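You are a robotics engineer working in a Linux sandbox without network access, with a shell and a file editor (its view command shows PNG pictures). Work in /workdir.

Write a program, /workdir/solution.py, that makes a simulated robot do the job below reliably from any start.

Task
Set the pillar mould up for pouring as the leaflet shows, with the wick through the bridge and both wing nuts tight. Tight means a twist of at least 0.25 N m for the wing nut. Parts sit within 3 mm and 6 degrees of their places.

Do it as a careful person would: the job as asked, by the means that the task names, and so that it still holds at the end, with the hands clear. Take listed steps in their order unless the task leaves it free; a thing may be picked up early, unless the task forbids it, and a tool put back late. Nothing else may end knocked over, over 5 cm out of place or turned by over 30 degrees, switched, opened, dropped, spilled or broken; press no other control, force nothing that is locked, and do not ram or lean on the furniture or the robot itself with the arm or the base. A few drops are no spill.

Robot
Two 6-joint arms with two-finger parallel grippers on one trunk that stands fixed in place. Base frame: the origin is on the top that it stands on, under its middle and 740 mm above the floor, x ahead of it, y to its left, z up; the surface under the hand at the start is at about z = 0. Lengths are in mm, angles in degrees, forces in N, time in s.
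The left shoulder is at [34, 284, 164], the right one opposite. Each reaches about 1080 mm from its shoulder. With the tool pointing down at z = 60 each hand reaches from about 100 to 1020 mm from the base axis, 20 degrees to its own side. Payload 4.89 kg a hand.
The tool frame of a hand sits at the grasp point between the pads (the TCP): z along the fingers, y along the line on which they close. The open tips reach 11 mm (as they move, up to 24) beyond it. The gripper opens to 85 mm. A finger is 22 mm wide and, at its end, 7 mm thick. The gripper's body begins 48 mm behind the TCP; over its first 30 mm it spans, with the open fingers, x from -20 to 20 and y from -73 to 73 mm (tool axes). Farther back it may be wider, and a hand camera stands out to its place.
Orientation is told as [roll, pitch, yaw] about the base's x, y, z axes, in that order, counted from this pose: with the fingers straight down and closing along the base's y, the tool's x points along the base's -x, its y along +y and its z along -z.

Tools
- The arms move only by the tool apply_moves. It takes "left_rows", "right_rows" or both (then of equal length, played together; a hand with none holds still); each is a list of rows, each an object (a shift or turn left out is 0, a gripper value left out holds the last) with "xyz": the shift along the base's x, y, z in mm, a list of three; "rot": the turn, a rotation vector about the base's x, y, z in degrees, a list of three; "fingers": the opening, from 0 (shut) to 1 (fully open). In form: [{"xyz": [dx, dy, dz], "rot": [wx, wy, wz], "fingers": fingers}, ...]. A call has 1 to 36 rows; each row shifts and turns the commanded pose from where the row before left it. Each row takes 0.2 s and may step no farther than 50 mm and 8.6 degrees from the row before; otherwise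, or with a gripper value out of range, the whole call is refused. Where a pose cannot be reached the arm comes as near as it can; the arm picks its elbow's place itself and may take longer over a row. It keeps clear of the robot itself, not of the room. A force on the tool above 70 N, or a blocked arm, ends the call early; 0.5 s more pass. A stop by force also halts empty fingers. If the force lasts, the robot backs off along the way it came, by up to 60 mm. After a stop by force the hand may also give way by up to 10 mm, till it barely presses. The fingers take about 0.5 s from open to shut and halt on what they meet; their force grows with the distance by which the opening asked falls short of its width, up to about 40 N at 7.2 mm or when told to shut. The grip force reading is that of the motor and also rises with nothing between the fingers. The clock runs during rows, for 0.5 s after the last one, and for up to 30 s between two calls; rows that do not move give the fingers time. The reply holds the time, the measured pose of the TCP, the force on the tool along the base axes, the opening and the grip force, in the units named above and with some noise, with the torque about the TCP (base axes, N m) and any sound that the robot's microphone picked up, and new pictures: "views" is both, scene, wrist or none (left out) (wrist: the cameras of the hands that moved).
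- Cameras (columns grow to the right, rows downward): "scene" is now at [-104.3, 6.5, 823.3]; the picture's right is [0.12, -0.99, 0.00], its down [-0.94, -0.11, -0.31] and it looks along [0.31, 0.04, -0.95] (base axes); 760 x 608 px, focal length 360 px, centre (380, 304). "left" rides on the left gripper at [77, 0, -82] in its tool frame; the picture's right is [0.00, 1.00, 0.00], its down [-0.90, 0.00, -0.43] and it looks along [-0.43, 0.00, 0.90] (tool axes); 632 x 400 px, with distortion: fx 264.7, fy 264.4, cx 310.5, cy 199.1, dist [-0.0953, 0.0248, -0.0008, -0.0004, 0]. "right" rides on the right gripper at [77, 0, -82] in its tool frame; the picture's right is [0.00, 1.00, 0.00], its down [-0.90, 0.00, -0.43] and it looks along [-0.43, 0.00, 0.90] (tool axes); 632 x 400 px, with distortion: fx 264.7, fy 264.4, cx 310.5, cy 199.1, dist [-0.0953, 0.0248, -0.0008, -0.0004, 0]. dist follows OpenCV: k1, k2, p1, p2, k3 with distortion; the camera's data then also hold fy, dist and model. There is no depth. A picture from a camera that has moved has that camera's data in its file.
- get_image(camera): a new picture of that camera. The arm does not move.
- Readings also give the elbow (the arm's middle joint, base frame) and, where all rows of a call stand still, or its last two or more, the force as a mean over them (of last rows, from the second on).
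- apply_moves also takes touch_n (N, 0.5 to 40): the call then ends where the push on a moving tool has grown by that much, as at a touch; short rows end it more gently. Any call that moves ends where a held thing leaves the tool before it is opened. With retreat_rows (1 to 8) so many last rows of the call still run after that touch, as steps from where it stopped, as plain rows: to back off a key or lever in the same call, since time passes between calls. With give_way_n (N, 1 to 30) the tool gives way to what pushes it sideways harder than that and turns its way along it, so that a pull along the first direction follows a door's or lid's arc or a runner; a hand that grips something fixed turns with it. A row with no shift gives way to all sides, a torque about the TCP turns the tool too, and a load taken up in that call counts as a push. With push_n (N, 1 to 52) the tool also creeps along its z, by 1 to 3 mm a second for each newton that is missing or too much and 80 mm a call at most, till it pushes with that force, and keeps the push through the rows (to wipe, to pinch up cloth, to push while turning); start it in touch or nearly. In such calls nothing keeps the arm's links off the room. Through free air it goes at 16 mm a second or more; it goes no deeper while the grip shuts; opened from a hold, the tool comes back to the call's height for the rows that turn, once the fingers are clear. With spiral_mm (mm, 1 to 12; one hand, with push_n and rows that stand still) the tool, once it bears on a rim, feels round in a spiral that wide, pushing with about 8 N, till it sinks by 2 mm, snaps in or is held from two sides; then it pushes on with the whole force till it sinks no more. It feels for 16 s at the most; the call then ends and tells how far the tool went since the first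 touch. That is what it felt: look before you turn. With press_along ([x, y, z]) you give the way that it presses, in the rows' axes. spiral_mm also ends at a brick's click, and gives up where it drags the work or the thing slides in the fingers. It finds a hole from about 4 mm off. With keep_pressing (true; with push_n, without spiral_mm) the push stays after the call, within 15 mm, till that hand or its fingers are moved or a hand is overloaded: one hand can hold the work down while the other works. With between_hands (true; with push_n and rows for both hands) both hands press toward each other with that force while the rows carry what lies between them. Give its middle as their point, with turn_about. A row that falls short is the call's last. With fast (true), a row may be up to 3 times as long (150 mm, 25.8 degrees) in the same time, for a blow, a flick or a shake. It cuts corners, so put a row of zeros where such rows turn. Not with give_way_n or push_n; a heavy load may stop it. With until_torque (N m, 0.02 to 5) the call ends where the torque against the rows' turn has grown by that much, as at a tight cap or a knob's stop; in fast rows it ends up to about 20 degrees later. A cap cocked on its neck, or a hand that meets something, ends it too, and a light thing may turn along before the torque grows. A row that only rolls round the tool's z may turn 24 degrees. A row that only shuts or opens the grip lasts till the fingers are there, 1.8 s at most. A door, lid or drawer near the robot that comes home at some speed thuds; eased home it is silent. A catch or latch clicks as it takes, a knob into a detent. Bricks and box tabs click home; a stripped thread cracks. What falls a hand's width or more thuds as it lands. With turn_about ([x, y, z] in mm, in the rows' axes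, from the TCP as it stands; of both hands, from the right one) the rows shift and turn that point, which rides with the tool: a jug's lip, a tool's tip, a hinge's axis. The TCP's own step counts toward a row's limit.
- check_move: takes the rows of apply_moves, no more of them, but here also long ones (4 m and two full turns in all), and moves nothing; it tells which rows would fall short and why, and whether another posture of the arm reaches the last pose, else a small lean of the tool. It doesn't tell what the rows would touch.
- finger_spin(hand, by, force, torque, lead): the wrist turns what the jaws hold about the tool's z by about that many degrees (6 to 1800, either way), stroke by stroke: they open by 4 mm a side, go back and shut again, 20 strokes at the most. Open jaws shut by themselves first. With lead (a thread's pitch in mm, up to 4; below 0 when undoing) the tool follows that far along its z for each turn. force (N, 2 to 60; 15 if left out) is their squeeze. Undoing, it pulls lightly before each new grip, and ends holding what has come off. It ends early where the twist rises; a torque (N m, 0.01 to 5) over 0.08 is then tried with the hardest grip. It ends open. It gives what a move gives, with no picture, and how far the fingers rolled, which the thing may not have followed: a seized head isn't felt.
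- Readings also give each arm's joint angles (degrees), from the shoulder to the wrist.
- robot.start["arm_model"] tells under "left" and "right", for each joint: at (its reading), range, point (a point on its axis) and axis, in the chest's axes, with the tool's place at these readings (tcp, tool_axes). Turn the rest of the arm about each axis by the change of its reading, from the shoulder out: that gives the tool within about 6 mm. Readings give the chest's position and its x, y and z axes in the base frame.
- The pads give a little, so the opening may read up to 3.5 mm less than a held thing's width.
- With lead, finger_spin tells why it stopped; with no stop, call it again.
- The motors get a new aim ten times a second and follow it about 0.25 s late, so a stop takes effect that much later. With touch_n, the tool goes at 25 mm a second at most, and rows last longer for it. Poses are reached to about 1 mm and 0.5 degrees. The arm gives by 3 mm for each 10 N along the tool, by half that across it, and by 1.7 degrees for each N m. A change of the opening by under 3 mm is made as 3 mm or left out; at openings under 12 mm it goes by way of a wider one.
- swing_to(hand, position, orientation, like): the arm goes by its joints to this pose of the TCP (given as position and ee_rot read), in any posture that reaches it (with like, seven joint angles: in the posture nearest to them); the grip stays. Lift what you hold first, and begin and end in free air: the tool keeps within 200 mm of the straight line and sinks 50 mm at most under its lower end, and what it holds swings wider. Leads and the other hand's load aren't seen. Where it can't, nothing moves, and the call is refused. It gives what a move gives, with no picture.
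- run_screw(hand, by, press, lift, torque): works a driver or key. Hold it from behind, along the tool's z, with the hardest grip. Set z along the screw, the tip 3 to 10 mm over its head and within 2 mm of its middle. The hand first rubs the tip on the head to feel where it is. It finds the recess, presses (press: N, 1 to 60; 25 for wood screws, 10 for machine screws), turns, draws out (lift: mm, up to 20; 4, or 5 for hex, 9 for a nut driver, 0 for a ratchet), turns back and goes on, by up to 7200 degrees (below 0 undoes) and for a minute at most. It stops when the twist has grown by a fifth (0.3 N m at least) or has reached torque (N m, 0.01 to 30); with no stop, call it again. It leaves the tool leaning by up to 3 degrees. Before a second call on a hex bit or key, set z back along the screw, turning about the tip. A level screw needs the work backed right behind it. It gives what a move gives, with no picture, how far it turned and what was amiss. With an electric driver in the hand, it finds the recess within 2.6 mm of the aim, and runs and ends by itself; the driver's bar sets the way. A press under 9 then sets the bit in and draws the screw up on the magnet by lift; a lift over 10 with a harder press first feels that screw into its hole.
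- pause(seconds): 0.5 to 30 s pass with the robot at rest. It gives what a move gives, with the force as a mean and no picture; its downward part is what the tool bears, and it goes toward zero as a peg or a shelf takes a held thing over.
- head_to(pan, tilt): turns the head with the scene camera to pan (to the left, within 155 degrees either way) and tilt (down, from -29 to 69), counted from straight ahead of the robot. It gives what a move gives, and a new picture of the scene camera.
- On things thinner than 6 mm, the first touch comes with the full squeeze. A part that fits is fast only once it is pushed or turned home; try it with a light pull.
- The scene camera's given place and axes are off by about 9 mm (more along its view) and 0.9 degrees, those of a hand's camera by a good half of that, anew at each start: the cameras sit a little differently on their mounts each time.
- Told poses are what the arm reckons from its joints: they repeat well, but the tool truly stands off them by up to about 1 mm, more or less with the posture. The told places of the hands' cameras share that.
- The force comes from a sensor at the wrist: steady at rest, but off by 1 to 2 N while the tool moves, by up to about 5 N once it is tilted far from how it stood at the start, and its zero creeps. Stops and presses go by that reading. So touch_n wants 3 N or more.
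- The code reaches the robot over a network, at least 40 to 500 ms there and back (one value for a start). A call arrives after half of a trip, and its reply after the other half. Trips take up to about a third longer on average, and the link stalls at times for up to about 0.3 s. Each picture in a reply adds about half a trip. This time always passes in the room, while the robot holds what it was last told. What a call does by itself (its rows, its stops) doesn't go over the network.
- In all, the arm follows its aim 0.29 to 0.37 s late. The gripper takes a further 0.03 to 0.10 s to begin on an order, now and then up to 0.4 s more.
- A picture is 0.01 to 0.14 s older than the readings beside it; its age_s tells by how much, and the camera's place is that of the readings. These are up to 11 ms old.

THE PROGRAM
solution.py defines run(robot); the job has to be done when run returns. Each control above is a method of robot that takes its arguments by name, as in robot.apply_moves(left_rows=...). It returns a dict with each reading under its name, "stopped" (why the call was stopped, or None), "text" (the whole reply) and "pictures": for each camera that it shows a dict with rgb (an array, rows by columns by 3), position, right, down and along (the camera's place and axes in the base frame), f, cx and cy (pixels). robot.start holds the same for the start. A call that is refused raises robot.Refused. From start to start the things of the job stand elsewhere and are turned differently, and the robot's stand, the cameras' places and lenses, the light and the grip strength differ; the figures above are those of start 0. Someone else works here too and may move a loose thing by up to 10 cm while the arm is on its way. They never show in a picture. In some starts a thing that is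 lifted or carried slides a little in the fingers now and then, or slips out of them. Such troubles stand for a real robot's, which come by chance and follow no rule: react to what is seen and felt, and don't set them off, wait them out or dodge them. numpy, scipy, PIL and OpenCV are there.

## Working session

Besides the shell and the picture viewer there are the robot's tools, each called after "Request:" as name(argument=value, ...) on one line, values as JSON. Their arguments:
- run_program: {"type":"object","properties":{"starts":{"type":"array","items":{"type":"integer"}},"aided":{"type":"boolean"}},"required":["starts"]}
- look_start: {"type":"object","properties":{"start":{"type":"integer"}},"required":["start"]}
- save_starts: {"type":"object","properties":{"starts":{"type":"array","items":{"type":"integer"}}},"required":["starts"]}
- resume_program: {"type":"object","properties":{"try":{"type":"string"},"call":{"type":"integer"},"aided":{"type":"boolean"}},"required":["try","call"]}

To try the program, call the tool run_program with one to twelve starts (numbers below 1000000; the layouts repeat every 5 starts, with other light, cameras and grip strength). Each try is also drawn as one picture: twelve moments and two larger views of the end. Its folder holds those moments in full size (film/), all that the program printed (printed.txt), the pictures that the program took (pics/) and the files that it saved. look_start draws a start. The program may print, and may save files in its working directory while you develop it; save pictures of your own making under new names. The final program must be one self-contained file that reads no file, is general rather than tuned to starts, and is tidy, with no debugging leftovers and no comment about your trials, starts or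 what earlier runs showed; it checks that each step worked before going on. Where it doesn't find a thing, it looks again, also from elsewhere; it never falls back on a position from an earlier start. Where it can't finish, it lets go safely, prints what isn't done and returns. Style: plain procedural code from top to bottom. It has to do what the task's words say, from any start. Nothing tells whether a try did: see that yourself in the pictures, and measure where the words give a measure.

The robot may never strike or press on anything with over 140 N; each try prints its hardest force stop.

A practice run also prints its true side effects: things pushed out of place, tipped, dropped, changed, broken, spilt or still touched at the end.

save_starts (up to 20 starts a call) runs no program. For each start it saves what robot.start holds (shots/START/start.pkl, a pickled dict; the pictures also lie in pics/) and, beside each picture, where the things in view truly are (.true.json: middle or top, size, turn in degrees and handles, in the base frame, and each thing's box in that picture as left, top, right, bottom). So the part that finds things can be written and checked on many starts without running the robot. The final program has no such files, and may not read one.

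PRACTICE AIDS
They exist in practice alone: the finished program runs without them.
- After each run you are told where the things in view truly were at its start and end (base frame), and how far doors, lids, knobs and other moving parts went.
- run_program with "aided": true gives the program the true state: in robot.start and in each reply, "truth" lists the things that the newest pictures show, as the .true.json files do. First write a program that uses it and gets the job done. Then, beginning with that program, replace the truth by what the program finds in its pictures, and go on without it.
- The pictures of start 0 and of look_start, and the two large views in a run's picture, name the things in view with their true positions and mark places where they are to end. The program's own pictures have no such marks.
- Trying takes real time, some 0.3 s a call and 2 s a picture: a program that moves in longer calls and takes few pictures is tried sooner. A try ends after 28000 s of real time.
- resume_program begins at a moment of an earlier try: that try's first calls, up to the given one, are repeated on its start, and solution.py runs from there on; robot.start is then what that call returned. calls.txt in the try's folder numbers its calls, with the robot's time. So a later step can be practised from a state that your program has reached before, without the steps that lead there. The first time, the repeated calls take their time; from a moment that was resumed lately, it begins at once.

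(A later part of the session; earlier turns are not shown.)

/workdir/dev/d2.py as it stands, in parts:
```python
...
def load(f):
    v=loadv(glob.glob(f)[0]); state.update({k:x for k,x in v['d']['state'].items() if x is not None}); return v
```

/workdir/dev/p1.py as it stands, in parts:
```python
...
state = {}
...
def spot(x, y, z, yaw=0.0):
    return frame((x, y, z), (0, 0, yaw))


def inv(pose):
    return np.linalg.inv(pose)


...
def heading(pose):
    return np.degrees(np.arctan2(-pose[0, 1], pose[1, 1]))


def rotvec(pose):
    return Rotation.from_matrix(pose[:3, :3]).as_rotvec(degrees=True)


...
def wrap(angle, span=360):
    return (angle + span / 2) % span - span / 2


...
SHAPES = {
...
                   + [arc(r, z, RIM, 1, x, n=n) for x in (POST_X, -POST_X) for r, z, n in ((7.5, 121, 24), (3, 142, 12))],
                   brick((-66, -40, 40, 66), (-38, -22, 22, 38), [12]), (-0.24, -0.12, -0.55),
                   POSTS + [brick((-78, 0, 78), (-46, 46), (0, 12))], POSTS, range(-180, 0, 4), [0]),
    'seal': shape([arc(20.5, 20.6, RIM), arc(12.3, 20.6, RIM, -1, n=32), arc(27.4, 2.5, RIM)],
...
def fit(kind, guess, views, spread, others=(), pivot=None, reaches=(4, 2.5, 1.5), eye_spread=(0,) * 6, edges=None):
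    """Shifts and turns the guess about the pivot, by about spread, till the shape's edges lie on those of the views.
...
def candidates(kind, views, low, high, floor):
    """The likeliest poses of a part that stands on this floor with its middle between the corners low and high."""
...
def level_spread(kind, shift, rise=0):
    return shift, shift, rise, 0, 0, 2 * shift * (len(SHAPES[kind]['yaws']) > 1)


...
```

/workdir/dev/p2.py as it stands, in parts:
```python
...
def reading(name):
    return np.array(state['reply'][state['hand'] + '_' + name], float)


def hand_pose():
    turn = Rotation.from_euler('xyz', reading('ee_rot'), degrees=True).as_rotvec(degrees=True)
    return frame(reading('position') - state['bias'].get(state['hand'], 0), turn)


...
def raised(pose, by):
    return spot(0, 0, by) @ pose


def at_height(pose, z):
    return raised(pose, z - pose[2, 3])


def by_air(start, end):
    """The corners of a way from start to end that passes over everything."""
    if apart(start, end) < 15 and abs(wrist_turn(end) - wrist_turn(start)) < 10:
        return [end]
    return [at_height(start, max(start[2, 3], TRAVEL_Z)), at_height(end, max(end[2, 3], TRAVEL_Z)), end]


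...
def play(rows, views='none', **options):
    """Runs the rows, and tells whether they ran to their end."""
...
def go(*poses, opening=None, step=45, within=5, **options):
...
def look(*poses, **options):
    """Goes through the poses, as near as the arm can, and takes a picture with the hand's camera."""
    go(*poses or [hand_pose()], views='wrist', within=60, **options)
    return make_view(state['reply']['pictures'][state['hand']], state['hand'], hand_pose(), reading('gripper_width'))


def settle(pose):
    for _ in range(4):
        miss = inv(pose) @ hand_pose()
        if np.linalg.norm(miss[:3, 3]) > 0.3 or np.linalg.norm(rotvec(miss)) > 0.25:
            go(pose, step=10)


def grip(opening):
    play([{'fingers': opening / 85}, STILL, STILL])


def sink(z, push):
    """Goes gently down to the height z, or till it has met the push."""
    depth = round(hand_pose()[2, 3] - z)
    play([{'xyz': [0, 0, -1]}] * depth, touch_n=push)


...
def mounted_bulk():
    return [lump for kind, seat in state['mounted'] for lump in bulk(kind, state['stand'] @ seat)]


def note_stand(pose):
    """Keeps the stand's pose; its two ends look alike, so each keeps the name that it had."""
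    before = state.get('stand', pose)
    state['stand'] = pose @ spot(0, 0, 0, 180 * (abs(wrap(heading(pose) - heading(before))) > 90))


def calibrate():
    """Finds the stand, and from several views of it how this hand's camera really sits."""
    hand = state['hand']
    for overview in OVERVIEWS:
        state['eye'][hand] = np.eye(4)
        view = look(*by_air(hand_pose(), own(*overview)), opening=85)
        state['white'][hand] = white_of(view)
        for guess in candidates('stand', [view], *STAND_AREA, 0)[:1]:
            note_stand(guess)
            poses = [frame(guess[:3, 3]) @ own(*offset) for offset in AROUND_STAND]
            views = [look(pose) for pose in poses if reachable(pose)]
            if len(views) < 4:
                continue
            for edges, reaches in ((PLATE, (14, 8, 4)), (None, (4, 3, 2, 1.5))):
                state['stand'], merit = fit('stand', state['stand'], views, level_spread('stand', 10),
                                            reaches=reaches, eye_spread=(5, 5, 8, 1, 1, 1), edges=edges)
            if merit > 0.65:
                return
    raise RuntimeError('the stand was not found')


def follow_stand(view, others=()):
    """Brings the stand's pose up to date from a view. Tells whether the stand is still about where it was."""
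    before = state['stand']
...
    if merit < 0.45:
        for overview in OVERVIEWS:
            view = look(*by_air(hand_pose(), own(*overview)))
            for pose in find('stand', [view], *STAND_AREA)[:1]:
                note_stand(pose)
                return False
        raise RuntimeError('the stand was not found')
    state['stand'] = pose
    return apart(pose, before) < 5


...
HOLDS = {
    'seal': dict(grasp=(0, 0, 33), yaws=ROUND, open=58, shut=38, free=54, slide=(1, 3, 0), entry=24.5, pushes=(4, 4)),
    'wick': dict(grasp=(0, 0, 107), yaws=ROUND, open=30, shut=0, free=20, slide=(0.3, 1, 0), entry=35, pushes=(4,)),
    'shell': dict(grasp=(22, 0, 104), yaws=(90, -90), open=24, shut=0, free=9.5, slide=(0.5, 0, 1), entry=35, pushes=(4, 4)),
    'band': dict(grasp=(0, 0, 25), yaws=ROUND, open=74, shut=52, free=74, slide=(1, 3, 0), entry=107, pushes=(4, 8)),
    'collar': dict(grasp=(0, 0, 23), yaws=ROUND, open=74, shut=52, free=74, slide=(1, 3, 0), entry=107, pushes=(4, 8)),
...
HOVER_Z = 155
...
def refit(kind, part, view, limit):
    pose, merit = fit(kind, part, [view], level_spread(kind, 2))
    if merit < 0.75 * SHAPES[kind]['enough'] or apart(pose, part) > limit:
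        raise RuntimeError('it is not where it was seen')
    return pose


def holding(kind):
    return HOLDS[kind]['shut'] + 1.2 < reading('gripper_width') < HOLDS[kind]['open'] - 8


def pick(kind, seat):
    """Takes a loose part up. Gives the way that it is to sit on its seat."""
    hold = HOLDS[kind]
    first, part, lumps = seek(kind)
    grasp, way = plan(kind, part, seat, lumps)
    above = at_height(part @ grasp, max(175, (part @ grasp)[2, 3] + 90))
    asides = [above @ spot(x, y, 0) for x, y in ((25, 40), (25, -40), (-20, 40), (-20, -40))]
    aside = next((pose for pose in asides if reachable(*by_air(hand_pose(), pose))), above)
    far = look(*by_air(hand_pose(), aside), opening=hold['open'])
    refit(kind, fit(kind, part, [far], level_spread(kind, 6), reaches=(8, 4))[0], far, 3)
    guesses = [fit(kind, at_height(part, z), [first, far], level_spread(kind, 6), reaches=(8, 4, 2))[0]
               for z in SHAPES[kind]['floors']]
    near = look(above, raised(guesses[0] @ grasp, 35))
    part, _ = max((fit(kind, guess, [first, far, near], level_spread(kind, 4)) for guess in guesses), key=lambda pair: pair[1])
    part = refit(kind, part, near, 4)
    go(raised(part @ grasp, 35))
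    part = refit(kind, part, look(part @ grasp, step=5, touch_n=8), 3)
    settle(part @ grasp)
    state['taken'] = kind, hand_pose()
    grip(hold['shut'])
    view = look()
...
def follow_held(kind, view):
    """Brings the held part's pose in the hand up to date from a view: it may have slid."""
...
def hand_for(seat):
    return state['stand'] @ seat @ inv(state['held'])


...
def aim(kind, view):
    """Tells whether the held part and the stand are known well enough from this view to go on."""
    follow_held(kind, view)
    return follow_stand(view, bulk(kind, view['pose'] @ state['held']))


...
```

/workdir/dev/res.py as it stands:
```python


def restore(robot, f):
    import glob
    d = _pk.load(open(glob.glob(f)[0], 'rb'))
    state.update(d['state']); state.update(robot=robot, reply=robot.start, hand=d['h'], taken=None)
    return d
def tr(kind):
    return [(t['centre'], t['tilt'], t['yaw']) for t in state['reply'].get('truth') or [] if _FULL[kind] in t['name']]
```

Request:
resume_program(try="022_start9", call=47, aided=true)

```text
start 9: the program ran to its end; ended at 245 s after 76 calls; force stops 0; side effects: mould seal is still touched; picture: runs/026_start9/film.png
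truly, at the start (base frame, mm): mould stand middle [143.0, 19.0, 71.0], turned -90.0 degrees; pink mould seal middle [151.0, 292.0, 23.0], turned -103.0 degrees; long wick middle [132.0, 210.0, 66.0], turned -103.0 degrees; mould shell middle [246.0, 277.0, 57.0], turned -103.0 degrees; mould shell middle [226.0, 191.0, 57.0], turned -103.0 degrees; orange clamp band middle [91.0, -157.0, 20.0], turned -74.0 degrees; blue pouring collar middle [116.0, -246.0, 23.0], turned -74.0 degrees; wick bridge middle [186.0, -178.0, 24.0], turned -74.0 degrees; wing nut middle [23.0, -183.0, 22.0], turned -74.0 degrees; pillar mould leaflet middle [462.0, 125.0, 133.0], turned -81.0 degrees
truly, at the end (base frame, mm): mould stand middle [143.0, 19.0, 71.0], turned -90.0 degrees; pink mould seal middle [145.0, 20.0, 46.0], turned -143.0 degrees; long wick middle [132.0, 210.0, 66.0], turned -103.0 degrees; mould shell middle [246.0, 277.0, 57.0], turned -103.0 degrees; mould shell middle [226.0, 191.0, 57.0], turned -103.0 degrees; orange clamp band middle [91.0, -157.0, 20.0], turned -74.0 degrees; blue pouring collar middle [116.0, -246.0, 23.0], turned -74.0 degrees; wick bridge middle [186.0, -178.0, 24.0], turned -74.0 degrees; wing nut middle [23.0, -183.0, 22.0], turned -74.0 degrees; wing nut middle [46.0, -260.0, 22.0], turned -74.0 degrees; collar board middle [111.0, -199.0, 11.0], turned -74.0 degrees; shell board middle [193.0, 244.0, 7.0], turned -103.0 degrees; pillar mould leaflet middle [462.0, 125.0, 133.0], turned -81.0 degrees
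(-0.5, 0) arrive [ 0.1 -0.1  0.5] settled [0.1 0.  0.1] end [0.3 0.3 1.5] False F [-0.5 -0.5 -0.6] rot -0.0 1
(-1, 0) arrive [-0.2  0.4  0.5] settled [-0.1  0.3  0.7] end [ 0.9 -0.4  7.9] True F [ 0.5 -0.2 -0.7] rot 3.7 4
(-0.5, 1) arrive [ 0.1 -0.2  0.5] settled [ 0.  -0.   0.2] end [0.3 0.6 1.5] False F [-0.8 -0.8 -0.3] rot 3.9 1
(-0.5, -1) arrive [-0.4  0.6 -0.3] settled [ 0.9 -0.5 -0. ] end [-0.8 -1.6  7.6] True F [-0.5 -0.3 -0.4] rot 1.2 2
(-1.5, 0) arrive [0.  0.5 0.3] settled [ 0.1  0.2 -0.3] end [2.9 0.6 6.7] True F [-0.4 -0.8 -0.7] rot 9.7 8
(0, 0) arrive [-0.4 -0.1 -0.3] settled [0.1 0.1 0.6] end [-1.1 -0.3  5.7] True F [-1.9  0.7  0. ] rot 4.2 6
(-2, 0) arrive [-0.   0.4 -0.3] settled [-0.2 -0.2  0.1] end [ 0.6 -0.   9.4] True F [-0.4 -0.6 -1.1] rot 8.4 4
(0.5, 0) arrive [-0.1 -0.1  0.4] settled [-0.6 -0.2 -0.2] end [ 0.5 -0.1  8. ] True F [-0.5 -1.  -0.6] rot 5.2 4
(1, 0) arrive [-0.8 -0.1  0.7] settled [0.1 0.1 0. ] end [-1.5 -0.2  6.5] True F [-1.7 -0.3  0.2] rot -0.7 7
(1.5, 0) arrive [0.2 0.9 0.3] settled [ 0.9 -0.2 -0.1] end [-0.1  0.1  9.4] True F [-0.3 -0.6 -0.7] rot -4.7 4
```

```bash
cd /workdir/dev; cat > ed.py <<'E'
class F:
    def __init__(s,p): s.p=p; s.s=open(p).read()
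    def sub(s,a,b):
        assert s.s.count(a)==1,(s.s.count(a),a); s.s=s.s.replace(a,b)
    def block(s,a,b,new):
        i=s.s.index(a); j=s.s.index(b,i); s.s=s.s[:i]+new+s.s[j:]
    def save(s): open(s.p,'w').write(s.s)
E
python - <<'E'
from ed import F
f=F('p2.py')
f.block("    refit(kind, fit(kind, part, [far]","    near = look(above",'''    refit(kind, part, far, 8, (6, 4, 2.5, 1.5)) if 0 else None
''')
f.sub("""    refit(kind, part, far, 8, (6, 4, 2.5, 1.5)) if 0 else None
""","""    guesses = [alike(kind, guess, part) for z in SHAPES[kind]['floors']
               for guess in candidates(kind, [first, far], part[:2, 3] - 15, part[:2, 3] + 15, z)[:1]]
    if not guesses:
        raise RuntimeError('it is not where it was seen')
""")
f.sub("""def note_stand(pose):
    \"\"\"Keeps the stand's pose; its two ends look alike, so each keeps the name that it had.\"\"\"
    before = state.get('stand', pose)
    state['stand'] = pose @ spot(0, 0, 0, 180 * (abs(wrap(heading(pose) - heading(before))) > 90))
""","""def alike(kind, pose, before):
    \"\"\"Of the poses in which a part looks the same, the one that is turned most like the pose before.\"\"\"
    turn = wrap(heading(before) - heading(pose))
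    return pose @ spot(0, 0, 0, turn - wrap(turn, {'shell': 360, 'stand': 180, 'bridge': 180, 'nut': 180}.get(kind, 1)))
""")
f.sub("            note_stand(guess)\n","            state['stand'] = guess\n")
f.sub("""    pose, merit = fit('stand', before, [view], level_spread('stand', 2), mounted_bulk() + list(others))
""","""    pose, merit = fit('stand', before, [view], level_spread('stand', 0.7), mounted_bulk() + list(others), reaches=(2, 1.5))
    shifted, better = fit('stand', before, [view], level_spread('stand', 3), mounted_bulk() + list(others), reaches=(7, 4, 2.5, 1.5))
    if better > merit + 0.12:
        pose, merit = shifted, better
""")
f.sub("                note_stand(pose)\n","                state['stand'] = alike('stand', pose, before)\n")
f.sub("open=58, shut=38, free=54","open=58, shut=41, free=54")
f.sub("return HOLDS[kind]['shut'] + 1.2 < reading","return HOLDS[kind]['shut'] + 0.6 < reading")
f.save()
E
cat > x1.py <<'E'
def put(kind, seat):
    entry = at_height(seat, 29)
    aim(kind, look(*by_air(hand_pose(), hand_for(at_height(seat, HOVER_Z))))); aim(kind, look(hand_for(entry), step=20))
    print('w', reading('gripper_width'), reading('finger_force'))
    for dx, dy in ((-0.5, 0), (0, 0), (-1, 0), (0.5, 0), (0, 1), (0, -1), (-1.5, 0), (1, 0), (1.5, 0)):
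        goal = hand_for(entry) @ spot(dx, dy, 0)
        go(goal); settle(goal); b = (inv(goal) @ hand_pose())[:3, 3]; G = hand_for(seat)
        sink(hand_for(seat)[2, 3] + 2, 3); H = hand_pose(); F = H[:3, :3].T @ reading('wrist_force'); stop = bool(state['reply']['stopped'])
        follow_held(kind, look()); X = state['held']
        print((dx, dy), 'settled', b, 'end', (inv(G) @ H)[:3, 3], stop, 'F', F, 'rot', rotvec(X @ spot(0, 0, 0, -heading(X)))[1].round(1), tr(kind)[0][1])
        go(raised(hand_pose(), 13), step=4)
    raise SystemExit
_run = run
def run(robot):
    try: _run(robot)
    except SystemExit: pass
E
cat p1.py p2.py tail.py res.py x1.py > ../solution.py
```

```text
(no output)
```

Request:
run_program(starts=[9], aided=true)

```text
start 9: the program ran to its end; ended at 550 s after 162 calls; force stops 0; side effects: none; picture: runs/027_start9/film.png
truly, at the start (base frame, mm): mould stand middle [143.0, 19.0, 71.0], turned -90.0 degrees; pink mould seal middle [151.0, 292.0, 23.0], turned -103.0 degrees; long wick middle [132.0, 210.0, 66.0], turned -103.0 degrees; mould shell middle [246.0, 277.0, 57.0], turned -103.0 degrees; mould shell middle [226.0, 191.0, 57.0], turned -103.0 degrees; orange clamp band middle [91.0, -157.0, 20.0], turned -74.0 degrees; blue pouring collar middle [116.0, -246.0, 23.0], turned -74.0 degrees; wick bridge middle [186.0, -178.0, 24.0], turned -74.0 degrees; wing nut middle [23.0, -183.0, 22.0], turned -74.0 degrees; pillar mould leaflet middle [462.0, 125.0, 133.0], turned -81.0 degrees
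truly, at the end (base frame, mm): mould stand middle [143.0, 19.0, 71.0], turned -90.0 degrees; pink mould seal middle [80.0, -6.0, 19.0], turned 40.0 degrees; long wick middle [132.0, 210.0, 66.0], turned -103.0 degrees; mould shell middle [246.0, 277.0, 57.0], turned -103.0 degrees; mould shell middle [226.0, 191.0, 57.0], turned -103.0 degrees; orange clamp band middle [91.0, -157.0, 20.0], turned -74.0 degrees; blue pouring collar middle [116.0, -246.0, 23.0], turned -74.0 degrees; wick bridge middle [186.0, -178.0, 24.0], turned -74.0 degrees; wing nut middle [23.0, -183.0, 22.0], turned -74.0 degrees; wing nut middle [46.0, -260.0, 22.0], turned -74.0 degrees; pillar mould leaflet middle [462.0, 125.0, 133.0], turned -81.0 degrees; shell board middle [193.0, 244.0, 7.0], turned -103.0 degrees; collar board middle [111.0, -199.0, 11.0], turned -74.0 degrees
w 42.5 2.3
(-0.5, 0) settled [ 0.4  0.4 -0.1] end [-0.8  0.2  3.7] True F [-1.1 -0.4  0.6] rot -8.6 8
(0, 0) settled [-0.1  0.9 -0.9] end [-0.6  0.7  5.6] True F [-0.3 -0.2 -0.1] rot -10.9 5
(-1, 0) settled [-0.2  0.2  0.2] end [-1.8 -0.1  4.4] True F [-0.7 -0.7 -0.6] rot -2.9 9
(0.5, 0) settled [-0.6 -0.1 -0.3] end [-0.4 -0.5  5.5] True F [-0.5 -0.5 -0.9] rot -9.0 9
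(0, 1) settled [ 0.2 -0.   0.1] end [-0.9  0.7  6.9] True F [-0.8 -0.5 -0.2] rot -12.8 6
seal: it has turned in the fingers
seal: the fingers closed on nothing
seal: the arm was stopped on its way: stopped in row 5 (right hand): the held thing left the tool; the commanded pose is now the measured one
seal: it was not found standing anywhere
Not done: seal, wick, shell, shell, band, collar, bridge, nut, nut
```

```bash
cd /workdir/dev; sed -i 's/open=58, shut=41, free=54/open=58, shut=38, free=54/; s/\[.shut.\] + 0.6 < reading/['"'"'shut'"'"'] + 1.2 < reading/' p2.py; grep -n "shut'\] +" p2.py; cat > x1.py <<'E'
def run(robot):
    import glob
    p = robot.start['right_position']
    f = min(glob.glob('/workdir/runs/022_start*/*seal_lower_onto.pkl'), key=lambda f: np.linalg.norm(_pk.load(open(f, 'rb'))['pose'][:3, 3] - p))
    restore(robot, f); kind = 'seal'; print(f)
    def show(t):
        follow_held(kind, look()); X = state['held']; H = hand_pose()
        print(t, (inv(state['stand']) @ H @ X)[:3, 3], H[:3, 3], 'F', H[:3, :3].T @ reading('wrist_force'), 'rot', rotvec(X @ spot(0, 0, 0, -heading(X)))[1].round(1), tr(kind))
    show('start')
    start = hand_pose(); up = (start @ state['held'])[:2, 2]; d = up / np.linalg.norm(up)
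    go(spot(*(2 * d), 0.5) @ start, step=1); show('aside')
    play([{'xyz': [*(-d / 3), -1]}] * 6, touch_n=10); show('down')
    sink(hand_pose()[2, 3] - 3, 8); show('pressed')
    grip(54); look(); print(tr(kind))
E
cat p1.py p2.py tail.py res.py x1.py > ../solution.py
```

```text
275:    return HOLDS[kind]['shut'] + 1.2 < reading('gripper_width') < HOLDS[kind]['open'] - 8
```

Request:
resume_program(try="022_start9", call=54, aided=true)

```text
start 9: the program ran to its end; ended at 144 s after 9 calls; force stops 0; side effects: none; picture: runs/028_start9/film.png
truly, at the start (base frame, mm): mould stand middle [143.0, 19.0, 71.0], turned -90.0 degrees; pink mould seal middle [151.0, 292.0, 23.0], turned -103.0 degrees; long wick middle [132.0, 210.0, 66.0], turned -103.0 degrees; mould shell middle [246.0, 277.0, 57.0], turned -103.0 degrees; mould shell middle [226.0, 191.0, 57.0], turned -103.0 degrees; orange clamp band middle [91.0, -157.0, 20.0], turned -74.0 degrees; blue pouring collar middle [116.0, -246.0, 23.0], turned -74.0 degrees; wick bridge middle [186.0, -178.0, 24.0], turned -74.0 degrees; wing nut middle [23.0, -183.0, 22.0], turned -74.0 degrees; pillar mould leaflet middle [462.0, 125.0, 133.0], turned -81.0 degrees
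truly, at the end (base frame, mm): mould stand middle [143.0, 19.0, 71.0], turned -90.0 degrees; pink mould seal middle [143.0, 19.0, 25.0], turned -144.0 degrees; long wick middle [132.0, 210.0, 66.0], turned -103.0 degrees; mould shell middle [246.0, 277.0, 57.0], turned -103.0 degrees; mould shell middle [226.0, 191.0, 57.0], turned -103.0 degrees; orange clamp band middle [91.0, -157.0, 20.0], turned -74.0 degrees; blue pouring collar middle [116.0, -246.0, 23.0], turned -74.0 degrees; wick bridge middle [186.0, -178.0, 24.0], turned -74.0 degrees; wing nut middle [23.0, -183.0, 22.0], turned -74.0 degrees; wing nut middle [46.0, -260.0, 22.0], turned -74.0 degrees; collar board middle [111.0, -199.0, 11.0], turned -74.0 degrees; shell board middle [193.0, 244.0, 7.0], turned -103.0 degrees; pillar mould leaflet middle [462.0, 125.0, 133.0], turned -81.0 degrees
/workdir/runs/022_start9/019_seal_lower_onto.pkl
start [-1.6  1.8 19. ] [142.6  18.4  51.5] F [-3.3  0.1  0.6] rot -10.7 [([144.0, 19.0, 29.0], 10, -145.0)]
aside [-0.3  0.9 19. ] [141.6  17.2  51.5] F [-0.6  0.   0.1] rot -10.9 [([142.0, 18.0, 29.0], 11, -145.0)]
down [-0.1  0.  14. ] [142.6  18.6  46.9] F [-1.3 -0.6  3. ] rot 0.2 [([143.0, 19.0, 25.0], 0, -144.0)]
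pressed [ 0.1  0.3 14. ] [142.6  18.9  45.3] F [-1.5 -0.4  6. ] rot 0.2 [([143.0, 19.0, 24.0], 0, -144.0)]
[([143.0, 19.0, 25.0], 0, -144.0)]
```

Request:
resume_program(try="022_start7", call=51, aided=true)

```text
start 7: the program ran to its end; ended at 137 s after 9 calls; force stops 0; side effects: none; picture: runs/029_start7/film.png
truly, at the start (base frame, mm): mould stand middle [148.0, 25.0, 71.0], turned -90.0 degrees; pink mould seal middle [89.0, 267.0, 23.0], turned -81.0 degrees; long wick middle [102.0, 184.0, 66.0], turned -81.0 degrees; mould shell middle [183.0, 287.0, 57.0], turned -81.0 degrees; mould shell middle [196.0, 200.0, 57.0], turned -81.0 degrees; orange clamp band middle [99.0, -139.0, 20.0], turned -87.0 degrees; blue pouring collar middle [104.0, -231.0, 23.0], turned -87.0 degrees; wick bridge middle [188.0, -180.0, 24.0], turned -87.0 degrees; wing nut middle [28.0, -149.0, 22.0], turned -87.0 degrees; wing nut middle [32.0, -229.0, 22.0], turned -87.0 degrees; pillar mould leaflet middle [482.0, -74.0, 133.0], turned -82.0 degrees
truly, at the end (base frame, mm): mould stand middle [148.0, 25.0, 71.0], turned -90.0 degrees; pink mould seal middle [148.0, 26.0, 25.0], turned -92.0 degrees; long wick middle [102.0, 184.0, 66.0], turned -81.0 degrees; mould shell middle [183.0, 287.0, 57.0], turned -81.0 degrees; mould shell middle [196.0, 200.0, 57.0], turned -81.0 degrees; orange clamp band middle [99.0, -139.0, 20.0], turned -87.0 degrees; blue pouring collar middle [104.0, -231.0, 23.0], turned -87.0 degrees; wick bridge middle [188.0, -180.0, 24.0], turned -87.0 degrees; wing nut middle [28.0, -149.0, 22.0], turned -87.0 degrees; wing nut middle [32.0, -229.0, 22.0], turned -87.0 degrees; shell board middle [146.0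, 237.0, 7.0], turned -81.0 degrees; collar board middle [110.0, -184.0, 11.0], turned -87.0 degrees; pillar mould leaflet middle [482.0, -74.0, 133.0], turned -82.0 degrees
/workdir/runs/022_start7/019_seal_lower_onto.pkl
start [-2.4  2.1 19.8] [148.2  26.7  53.4] F [-0.8 -0.4  0. ] rot -9.1 [([148.0, 27.0, 30.0], 10, -92.0)]
aside [-1.4  0.7 19.9] [147.4  25.8  53.4] F [ 0.2  0.4 -0.5] rot -8.8 [([147.0, 26.0, 30.0], 10, -92.0)]
down [-1.3  1.3 18. ] [147.5  25.9  51.2] F [-0.2  0.5 -1.1] rot -9.4 [([147.0, 26.0, 29.0], 10, -92.0)]
pressed [-1.3  1.2 17.5] [147.5  25.9  50.8] F [-1.8  0.2  4.6] rot -9.2 [([147.0, 26.0, 29.0], 9, -92.0)]
[([148.0, 26.0, 25.0], 0, -92.0)]
```

```bash
cd /workdir; ls; ls dev runs; wc -l dev/p1.py dev/p2.py; cat dev/p1.py
```

```text
__pycache__
dev
pics
runs
shots
solution.py
start0
tmp
dev:
a1.py
a2.py
a3.py
a4.py
a5.py
a6.py
a7.py
a8.py
a9.py
ba.py
base.py
big.py
crop.py
d2.py
data.py
ed.py
eyes.pkl
geo.py
held.py
lib0.py
miss.py
mk.sh
mont.py
p1.py
p2.py
p2_old.py
res.py
t1.py
t10.py
t11.py
t12.py
t13.py
t14.py
t2.py
t3.py
t4.py
t5.py
t6.py
t7.py
t8.py
t9.py
tail.py
v1.py
x1.py

runs:
002_start1
003_start0
004_start0
005_start0
006_start0
007_start0
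008_start0
009_start0
010_start0
011_start0
012_start0
013_start0
014_start0
015_start0
016_start0
017_start0
018_start0
019_start1
019_start2
019_start3
019_start4
020_start5
021_start10
021_start11
021_start12
021_start13
021_start6
021_start7
021_start8
021_start9
022_start10
022_start7
022_start9
023_start9
024_start9
025_start7
026_start9
027_start9
028_start9
029_start7
  367 dev/p1.py
  474 dev/p2.py
  841 total
"""Sets the pillar mould up for pouring: seal, wick, two shells, band, collar, bridge, two wing nuts.

A pose is a 4 x 4 matrix in the base frame (mm, degrees). A part's frame sits at the middle of its foot.
A hand's frame sits at the TCP and lies like the base frame while the fingers point down and close along y.
"""
import cv2
import numpy as np
from scipy.optimize import least_squares
from scipy.spatial.transform import Rotation

SIDE = {'left': 1, 'right': -1}
state = {}


# ---------------------------------------------------------------- frames

def frame(place=(0, 0, 0), turn=(0, 0, 0)):
    pose = np.eye(4)
    pose[:3, :3] = Rotation.from_rotvec(turn, degrees=True).as_matrix()
    pose[:3, 3] = place
    return pose


def spot(x, y, z, yaw=0.0):
    return frame((x, y, z), (0, 0, yaw))


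def inv(pose):
    return np.linalg.inv(pose)


def carry(pose, points):
    return points @ pose[:3, :3].T + pose[:3, 3]


def heading(pose):
    return np.degrees(np.arctan2(-pose[0, 1], pose[1, 1]))


def rotvec(pose):
    return Rotation.from_matrix(pose[:3, :3]).as_rotvec(degrees=True)


def apart(a, b):
    return np.linalg.norm(a[:2, 3] - b[:2, 3])


def wrap(angle, span=360):
    return (angle + span / 2) % span - span / 2


# ---------------------------------------------------------------- shapes
# An edge point is a row: place, tangent, normal of the wall beside it, and when it shows as an edge.

TOP, FOOT, RIM, FLANK = range(4)


def arc(radius, z, mode, wall=1, x=0, span=(0, 360), n=48):
    a = np.radians(span[0] + (np.arange(n) + 0.5) / n * (span[1] - span[0]))
    c, s, o = np.cos(a), np.sin(a), np.zeros(n)
    return np.c_[x + radius * c, radius * s, o + z, -s, c, o, wall * c, wall * s, o, o + mode]


def straight(start, end, normal, mode, n):
    d = np.subtract(end, start)
    return np.array([[*(start + d * (i + 0.5) / n), *(d / np.linalg.norm(d)), *normal, mode] for i in range(n)])


def oblong(a, b, z, corner, mode):
    return np.vstack([straight((corner - a, s * b, z), (a - corner, s * b, z), (0, s, 0), mode, 30) for s in (1, -1)]
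                     + [straight((s * a, corner - b, z), (s * a, b - corner, z), (s, 0, 0), mode, 30 * b // a + 2)
                        for s in (1, -1)])


def drum(radius, low, high, x=0, span=(0, 360)):
    return np.vstack([arc(radius, z, TOP, 1, x, span, 16)[:, :3] for z in (low, high)])


def brick(xs, ys, zs):
    return np.array([(x, y, z) for x in xs for y in ys for z in zs], float)


def shape(edges, paint, colour, bulk, hides=(), yaws=(0,), floors=(12, 0), leeway=(0.13, 0.18, 0.8), enough=0.5):
    """paint: points that show the colour; bulk: convex lumps that make up the part; hides: those that hide its edges."""
    return {'edges': np.vstack(edges), 'paint': paint[:, :3], 'colour': colour, 'bulk': list(bulk),
            'hides': list(hides), 'yaws': yaws, 'floors': floors, 'leeway': leeway, 'enough': enough}


POST_X = 56
HALF = (-88, 88)
POSTS = [drum(r, low, high, x) for x in (POST_X, -POST_X) for r, low, high in ((7.5, 12, 121), (4, 121, 142))]
PLATE = oblong(78, 46, 12, 10, TOP)
SHAPES = {
    'stand': shape([PLATE, arc(29.4, 24.5, RIM, -1)]
                   + [arc(r, z, RIM, 1, x, n=n) for x in (POST_X, -POST_X) for r, z, n in ((7.5, 121, 24), (3, 142, 12))],
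                   brick((-66, -40, 40, 66), (-38, -22, 22, 38), [12]), (-0.24, -0.12, -0.55),
                   POSTS + [brick((-78, 0, 78), (-46, 46), (0, 12))], POSTS, range(-180, 0, 4), [0]),
    'seal': shape([arc(20.5, 20.6, RIM), arc(12.3, 20.6, RIM, -1, n=32), arc(27.4, 2.5, RIM)],
                  arc(16.5, 20.6, RIM, n=12), (0.52, 0.19, -0.2),
                  [drum(21.5, 3, 21), drum(27.3, 0, 3)], [drum(20.7, 3, 15)]),
    'wick': shape([arc(10, 0.5, RIM, n=24)]
                  + [straight((1.5 * c, 1.5 * s, 20), (1.5 * c, 1.5 * s, 105), (c, s, 0), FLANK, 14)
                     for c, s in arc(1, 0, RIM, n=12)[:, :2]],
                  np.vstack([arc(6, 0.5, RIM, n=8)[:, :3], brick([0], [0], (40, 60, 80, 100))]), (0.02, -0.02, -0.1),
                  [drum(10, 0, 2), drum(1.5, 2, 107)]),
    'shell': shape([arc(21.9, 89.6, RIM, -1, span=HALF, n=28), arc(25, 88.5, RIM, span=HALF, n=28),
                    arc(27.3, 43.5, FOOT, span=HALF, n=24)]
                   + [straight((0, s * 25, 48), (0, s * 25, 88), (0, s, 0), FOOT, 10) for s in (1, -1)]
                   + [straight((0, s * 22.4, 89), (0, s * 24.6, 89), (-1, 0, 0), RIM, 2) for s in (1, -1)],
                   arc(23.4, 89.6, RIM, span=HALF, n=16), (0.03, 0.0, -0.15),
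                   [drum(25, 44, 90, span=(-96, 96)), drum(27.3, 0, 44, span=(-96, 96))], yaws=range(-180, 180, 10)),
    'band': shape([arc(29, 15.6, TOP), arc(29.1, 0, FOOT), arc(25.4, 14.8, TOP, -1), arc(25.3, 1.2, FOOT, -1)],
                  arc(27.2, 15.6, RIM, n=24), (0.5, -0.55, -0.35), [drum(29, 0, 16)], leeway=(0.15, 0.22, 1.0), enough=0.45),
    'collar': shape([arc(29, 21.5, TOP), arc(29.1, 0, FOOT), arc(26.2, 21.5, TOP, -1), arc(21.9, 8, FOOT, -1)],
                    arc(27.2, 21.5, RIM, n=24), (-0.32, 0.36, -0.35), [drum(29, 0, 22)], leeway=(0.2, 0.2, 1.0)),
    'bridge': shape([oblong(70, 9, 7.4, 4, TOP), oblong(70, 9, 0, 4, FOOT), arc(2.4, 7.8, RIM, -1, n=8)]
                    + [arc(4.6, 7.8, RIM, -1, x, n=12) for x in (POST_X, -POST_X)],
                    brick((-65, -45, -25, -10, 10, 25, 45, 65), (-4, 4), [7.4]), (0.0, 0.03, -0.85),
                    [brick(range(-70, 71, 14), (-9, 9), (0, 8))], yaws=range(-180, 0, 4), floors=(20, 12, 0),
                    leeway=(0.13, 0.18, 0.45), enough=0.55),
    'nut': shape([arc(r, z, mode, wall, span=(a + 25, a + 155), n=10) for a in (0, 180)
                  for r, z, mode, wall in ((7.8, 11, TOP, 1), (7.9, 0, FOOT, 1), (4.3, 11, RIM, -1))]
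                 + [straight((s * a[0], t * 1.9, a[1]), (s * b[0], t * 1.9, b[1]), (0, t, 0), RIM, 4)
                    for s in (1, -1) for t in (1, -1) for a, b in (((8.5, 12.5), (10, 18.5)), ((10.5, 19.5), (16, 20)))],
                 np.vstack([arc(6, 11, RIM, n=8)[:, :3], brick((-15, -13, -11, 11, 13, 15), [0], [20])]), (0.2, -0.68, -0.3),
                 [drum(8, 0, 11), brick((-18.5, 18.5), (-2, 2), (8, 21))], yaws=range(-180, 0, 10),
                 leeway=(0.15, 0.27, 1.2), enough=0.33),
}


def bulk(kind, pose):
    return [carry(pose, lump) for lump in SHAPES[kind]['bulk']]


def tip_reach(opening):
    return np.interp(opening, [0, 17, 43, 58, 85], [23.7, 24.1, 21.9, 19.0, 10.8])


def finger_lumps(opening):
    y, tip = opening / 2, -tip_reach(opening)
    lumps = [brick((-38, 20), (-45, 45), (58, 80))]
    for s in (1, -1):
        lumps += [brick((-11, 11), (s * y, s * (y + 8)), (tip, tip + 38)),
                  np.vstack([brick((-9, 9), (s * (y + 7), s * (y + 14)), [tip + 4]),
                             brick((-15, 15), (s * y, s * (y + 20)), [tip + 38])]),
                  np.vstack([brick((-20, 20), (s * (y - 2), s * (y + 32)), [tip + 38]),
                             brick((-20, 20), (s * 2, s * 76), [70])])]
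    return lumps


# ---------------------------------------------------------------- pictures

def make_view(picture, hand, pose, opening):
    lens = np.array([[picture['f'], 0, picture['cx']], [0, picture['fy'], picture['cy']], [0, 0, 1]])
    rgb = cv2.undistort(np.asarray(picture['rgb'], np.float32), lens, np.array(picture['dist'], float))
    axes = Rotation.from_matrix(np.array([picture['right'], picture['down'], picture['along']]).T)
    return {'rgb': cv2.GaussianBlur(rgb, (0, 0), 0.6), 'lens': lens, 'hand': hand, 'pose': pose, 'opening': opening,
            'told': frame(picture['position'], axes.as_rotvec(degrees=True))}


def camera(view):
    return view['told'] @ state['eye'][view['hand']]


def project(view, points, seat=None):
    q = carry(inv(camera(view) if seat is None else seat), points)
    return q[:, :2] / np.maximum(q[:, 2:], 1) * view['lens'].diagonal()[:2] + view['lens'][:2, 2]


def sample(image, pixels):
    pixels = np.float32(pixels)
    return cv2.remap(image, pixels[..., 0], pixels[..., 1], cv2.INTER_LINEAR)


def hue(rgb):
    """Red and blue against green, and brightness, all as logarithms."""
    c = np.log(rgb + 8)
    return np.stack([c[..., 0] - c[..., 1], c[..., 2] - c[..., 1], c.mean(axis=-1)], axis=-1)


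def white_of(view):
    colours = hue(view['rgb'][::4, ::4]).reshape(-1, 3)
    pale = (colours[:, 2] > np.median(colours[:, 2])) & (np.hypot(colours[:, 0], colours[:, 1]) < 0.25)
    return np.median(colours[pale], axis=0) if pale.any() else np.array([0, 0, 5.0])


def likeness(kind, rgb, hand):
    off = (hue(rgb) - state['white'][hand] - SHAPES[kind]['colour']) / SHAPES[kind]['leeway']
    return np.exp(-0.5 * np.sum(off ** 2, axis=-1))


def skyline(view, lumps):
    """For each pixel, the height of the tallest thing in the way there."""
    tops = np.full(view['rgb'].shape[:2], 1e4, np.float32)
    tops[3:-3, 3:-3] = -1e4
    lumps = [(lump[:, 2].max(), lump) for lump in lumps]
    lumps += [(1e4, carry(view['pose'], lump)) for lump in finger_lumps(view['opening'])]
    for top, lump in sorted(lumps, key=lambda pair: pair[0]):
        hull = cv2.convexHull(np.int32(np.clip(project(view, lump), -3000, 3000).round()))
        cv2.polylines(cv2.fillConvexPoly(tops, hull, float(top)), [hull], True, float(top), 3)
    return tops


def unhidden(view, tops, points):
    at = np.clip(np.int32(project(view, points) + 0.5), 0, np.array(tops.shape[::-1]) - 1)
    return tops[at[:, 1], at[:, 0]] < points[:, 2] + 2


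def showing(edges, toward):
    along = np.sum(edges[:, 6:9] * toward, axis=1)
    facing, mode = along / np.linalg.norm(toward, axis=1), edges[:, 9]
    return ((mode == RIM) | (mode == TOP) & (facing < 0) | (mode == FOOT) & (facing > 0.03)
            | (mode == FLANK) & (abs(along) < 0.26 * np.linalg.norm(toward[:, :2], axis=1)))


def find_edges(view, pixels, normals, reach):
    """The picture's edge points within reach of the pixels, along the normals, and whether each is a clear one."""
    steps = np.arange(-reach - 1.5, reach + 1.6, 0.25)
    profile = sample(view['rgb'], pixels[:, None] + steps[:, None] * normals[:, None])
    slope = cv2.GaussianBlur(np.linalg.norm(profile[:, 6:] - profile[:, :-6], axis=2), (9, 1), 1.5)
    steps, middle = steps[4:-4], slope[:, 1:-1]
    peaks = np.where((middle >= slope[:, :-2]) & (middle > slope[:, 2:]), middle, 0)
    row, i = np.arange(len(pixels)), np.argmax(np.sqrt(peaks) * np.exp(-0.5 * (steps / reach) ** 2), axis=1)
    before, peak, after = slope[row, i], peaks[row, i], slope[row, i + 2]
    shift = np.clip(0.5 * (before - after) / np.minimum(before - 2 * peak + after, -1e-6), -1, 1)
    found = pixels + (steps[i] + 0.25 * shift)[:, None] * normals
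    side = normals[:, ::-1] * (1, -1)
    ends = sample(view['rgb'], np.stack([found + side, found - side], axis=1))
    return found, peak > np.maximum(5, 1.5 * np.linalg.norm(ends[:, 0] - ends[:, 1], axis=1))


def trace(edges, pose, view, tops, reach):
    """Seeks the edges of a part at this pose in the view.

    Gives the rows that were clearly found, their pixels and normals, and how many rows ought to have shown.
    """
    seen = showing(edges, (inv(pose) @ camera(view))[:3, 3] - edges[:, :3])
    seen = edges[seen & unhidden(view, tops, carry(pose, edges[:, :3]))]
    if not len(seen):
        return seen, np.zeros((0, 2)), np.zeros((0, 2)), 0
    pixels = project(view, carry(pose, seen[:, :3]))
    along = project(view, carry(pose, seen[:, :3] + 0.2 * seen[:, 3:6])) - pixels
    normals = along[:, ::-1] * (1, -1) / (np.linalg.norm(along, axis=1, keepdims=True) + 1e-9)
    found, clear = find_edges(view, pixels, normals, reach)
    return seen[clear], found[clear], normals[clear], len(seen)


def cover(kind, pose, view, others=()):
    return skyline(view, [carry(pose, lump) for lump in SHAPES[kind]['hides']] + list(others))


def outline(kind, pose, view):
    """The shape's edges, each moved to where this view shows it: the part as it looks in the grip."""
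    edges, found, _, _ = trace(SHAPES[kind]['edges'], pose, view, cover(kind, pose, view), 3)
    seat = inv(pose) @ camera(view)
    depth = carry(inv(seat), edges[:, :3])[:, 2:]
    edges[:, :3] = carry(seat, np.c_[found, np.ones(len(found))] @ inv(view['lens']).T * depth)
    return edges


def fit(kind, guess, views, spread, others=(), pivot=None, reaches=(4, 2.5, 1.5), eye_spread=(0,) * 6, edges=None):
    """Shifts and turns the guess about the pivot, by about spread, till the shape's edges lie on those of the views.

    With eye_spread the camera's seat on the hand is fitted too. Gives the pose and a merit from 0 to 1:
    the share of the edges that were found, times how well the colour matches.
    """
    hand = views[0]['hand']
    edges = SHAPES[kind]['edges'] if edges is None else edges
    pivot = frame(guess[:3, 3]) if pivot is None else pivot
    scale, eye = np.r_[spread, eye_spread].astype(float), state['eye'][hand]

    def unpack(x):
        d = scale.copy()
        d[scale > 0] *= x
        return pivot @ frame(d[:3], d[3:6]) @ inv(pivot) @ guess, eye @ frame(d[6:9], d[9:])

    def misses(x):
        pose, seat = unpack(x)
        return np.concatenate([np.sum((project(view, carry(pose, rows[:, :3]), view['told'] @ seat) - found) * normals, axis=1)
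                               for view, (rows, found, normals, _) in zip(views, marks)])

    def cost(x):
        r = misses(x) / (0.25 * reach)
        return np.r_[np.sign(r) * np.sqrt(np.log1p(r * r)), x]

    x, pose = np.zeros(np.count_nonzero(scale)), guess
    for reach in reaches:
        covers = [cover(kind, pose, view, others) for view in views]
        marks = [trace(edges, pose, view, tops, reach) for view, tops in zip(views, covers)]
        if sum(len(mark[0]) for mark in marks) < 8:
            return guess, 0.0
        x = least_squares(cost, x, max_nfev=20).x
        pose, state['eye'][hand] = unpack(x)
    paint = carry(pose, SHAPES[kind]['paint'])
    colours = np.concatenate([likeness(kind, sample(view['rgb'], project(view, paint)[None])[0], hand)[unhidden(view, tops, paint)]
                              for view, tops in zip(views, covers)])
    share = np.sum(abs(misses(x)) < 0.8) / sum(mark[3] for mark in marks)
    return pose, share * (np.sqrt(colours.mean()) if len(colours) else 0.5)


CELL = 1.5
MARGIN = 60


def plan_view(kind, views, corner, size, z):
    """The views laid onto the level z: the direction of their edges (doubled, as cosine and sine) and the colour's match."""
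    sums = np.zeros((4, size[1], size[0]), np.float32)
    for view in views:
        grid = np.array([[CELL, 0, corner[0]], [0, CELL, corner[1]], [0, 0, z], [0, 0, 1]])
        layers = np.dstack([view['rgb'], np.float32(skyline(view, []) < 0)])
        flat = cv2.warpPerspective(layers, view['lens'] @ inv(camera(view))[:3] @ grid, size,
                                   flags=cv2.INTER_LINEAR | cv2.WARP_INVERSE_MAP)
        log = np.log(flat[..., :3] + 20)
        gx, gy = (cv2.Sobel(log, -1, *order, scale=1 / 8) for order in ((1, 0), (0, 1)))
        xx, yy, xy = (cv2.GaussianBlur(np.sum(a * b, axis=2), (0, 0), 0.6) for a, b in ((gx, gx), (gy, gy), (gx, gy)))
        strength = xx + yy + 0.002
        valid = cv2.erode(np.float32(flat[..., 3] > 0.99), np.ones((3, 3)))
        sums += valid * np.array([(xx - yy) / strength, 2 * xy / strength, likeness(kind, flat[..., :3], view['hand']), valid])
    return sums[:3] / np.maximum(sums[3], 1)


def candidates(kind, views, low, high, floor):
    """The likeliest poses of a part that stands on this floor with its middle between the corners low and high."""
    model = SHAPES[kind]
    edges = model['edges'][(abs(model['edges'][:, 5]) < 0.7) & (model['edges'][:, 9] != FOOT)]
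    edges = edges[::1 + len(edges) // 64]
    nx, ny = np.int32(np.subtract(high, low) / CELL)
    corner, size = np.subtract(low, MARGIN * CELL), (nx + 2 * MARGIN, ny + 2 * MARGIN)
    maps = {}

    def under(point):
        level = round(point[2] / 3)
        if level not in maps:
            maps[level] = plan_view(kind, views, corner, size, floor + 3 * level)
        i, j = np.int32(np.round(point[:2] / CELL)) + MARGIN
        return maps[level][:, j:j + ny, i:i + nx]

    best, yaws = np.zeros((2, ny, nx), np.float32)
    for yaw in model['yaws']:
        turned = spot(0, 0, 0, yaw)
        angles = np.float32(2 * (np.arctan2(edges[:, 4], edges[:, 3]) + np.radians(yaw + 90)))
        layers = [under(point) for point in carry(turned, edges[:, :3])]
        score = sum(np.cos(a) * layer[0] + np.sin(a) * layer[1] for a, layer in zip(angles, layers)) / len(edges)
        score *= sum(under(point)[2] for point in carry(turned, model['paint'])) / len(model['paint'])
        yaws[score > best] = yaw
        best = np.maximum(best, score)
    poses = []
    while best.max() > 0.08 and len(poses) < 4:
        j, i = np.unravel_index(np.argmax(best), best.shape)
        poses.append(spot(low[0] + CELL * i, low[1] + CELL * j, floor, yaws[j, i]))
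        cv2.circle(best, (int(i), int(j)), 12, 0, -1)
    return poses


def level_spread(kind, shift, rise=0):
    return shift, shift, rise, 0, 0, 2 * shift * (len(SHAPES[kind]['yaws']) > 1)


def find(kind, views, low, high, others=()):
    """The upright parts of a kind that the views show between the corners low and high, the clearest first."""
    fits = [fit(kind, guess, views, level_spread(kind, 4), others)
            for floor in SHAPES[kind]['floors'] for guess in candidates(kind, views, low, high, floor)]
    found = []
    for pose, merit in sorted(fits, key=lambda pair: -pair[1]):
        if merit > SHAPES[kind]['enough'] and all(apart(pose, other) > 25 for other in found):
            found.append(pose)
    return found
```

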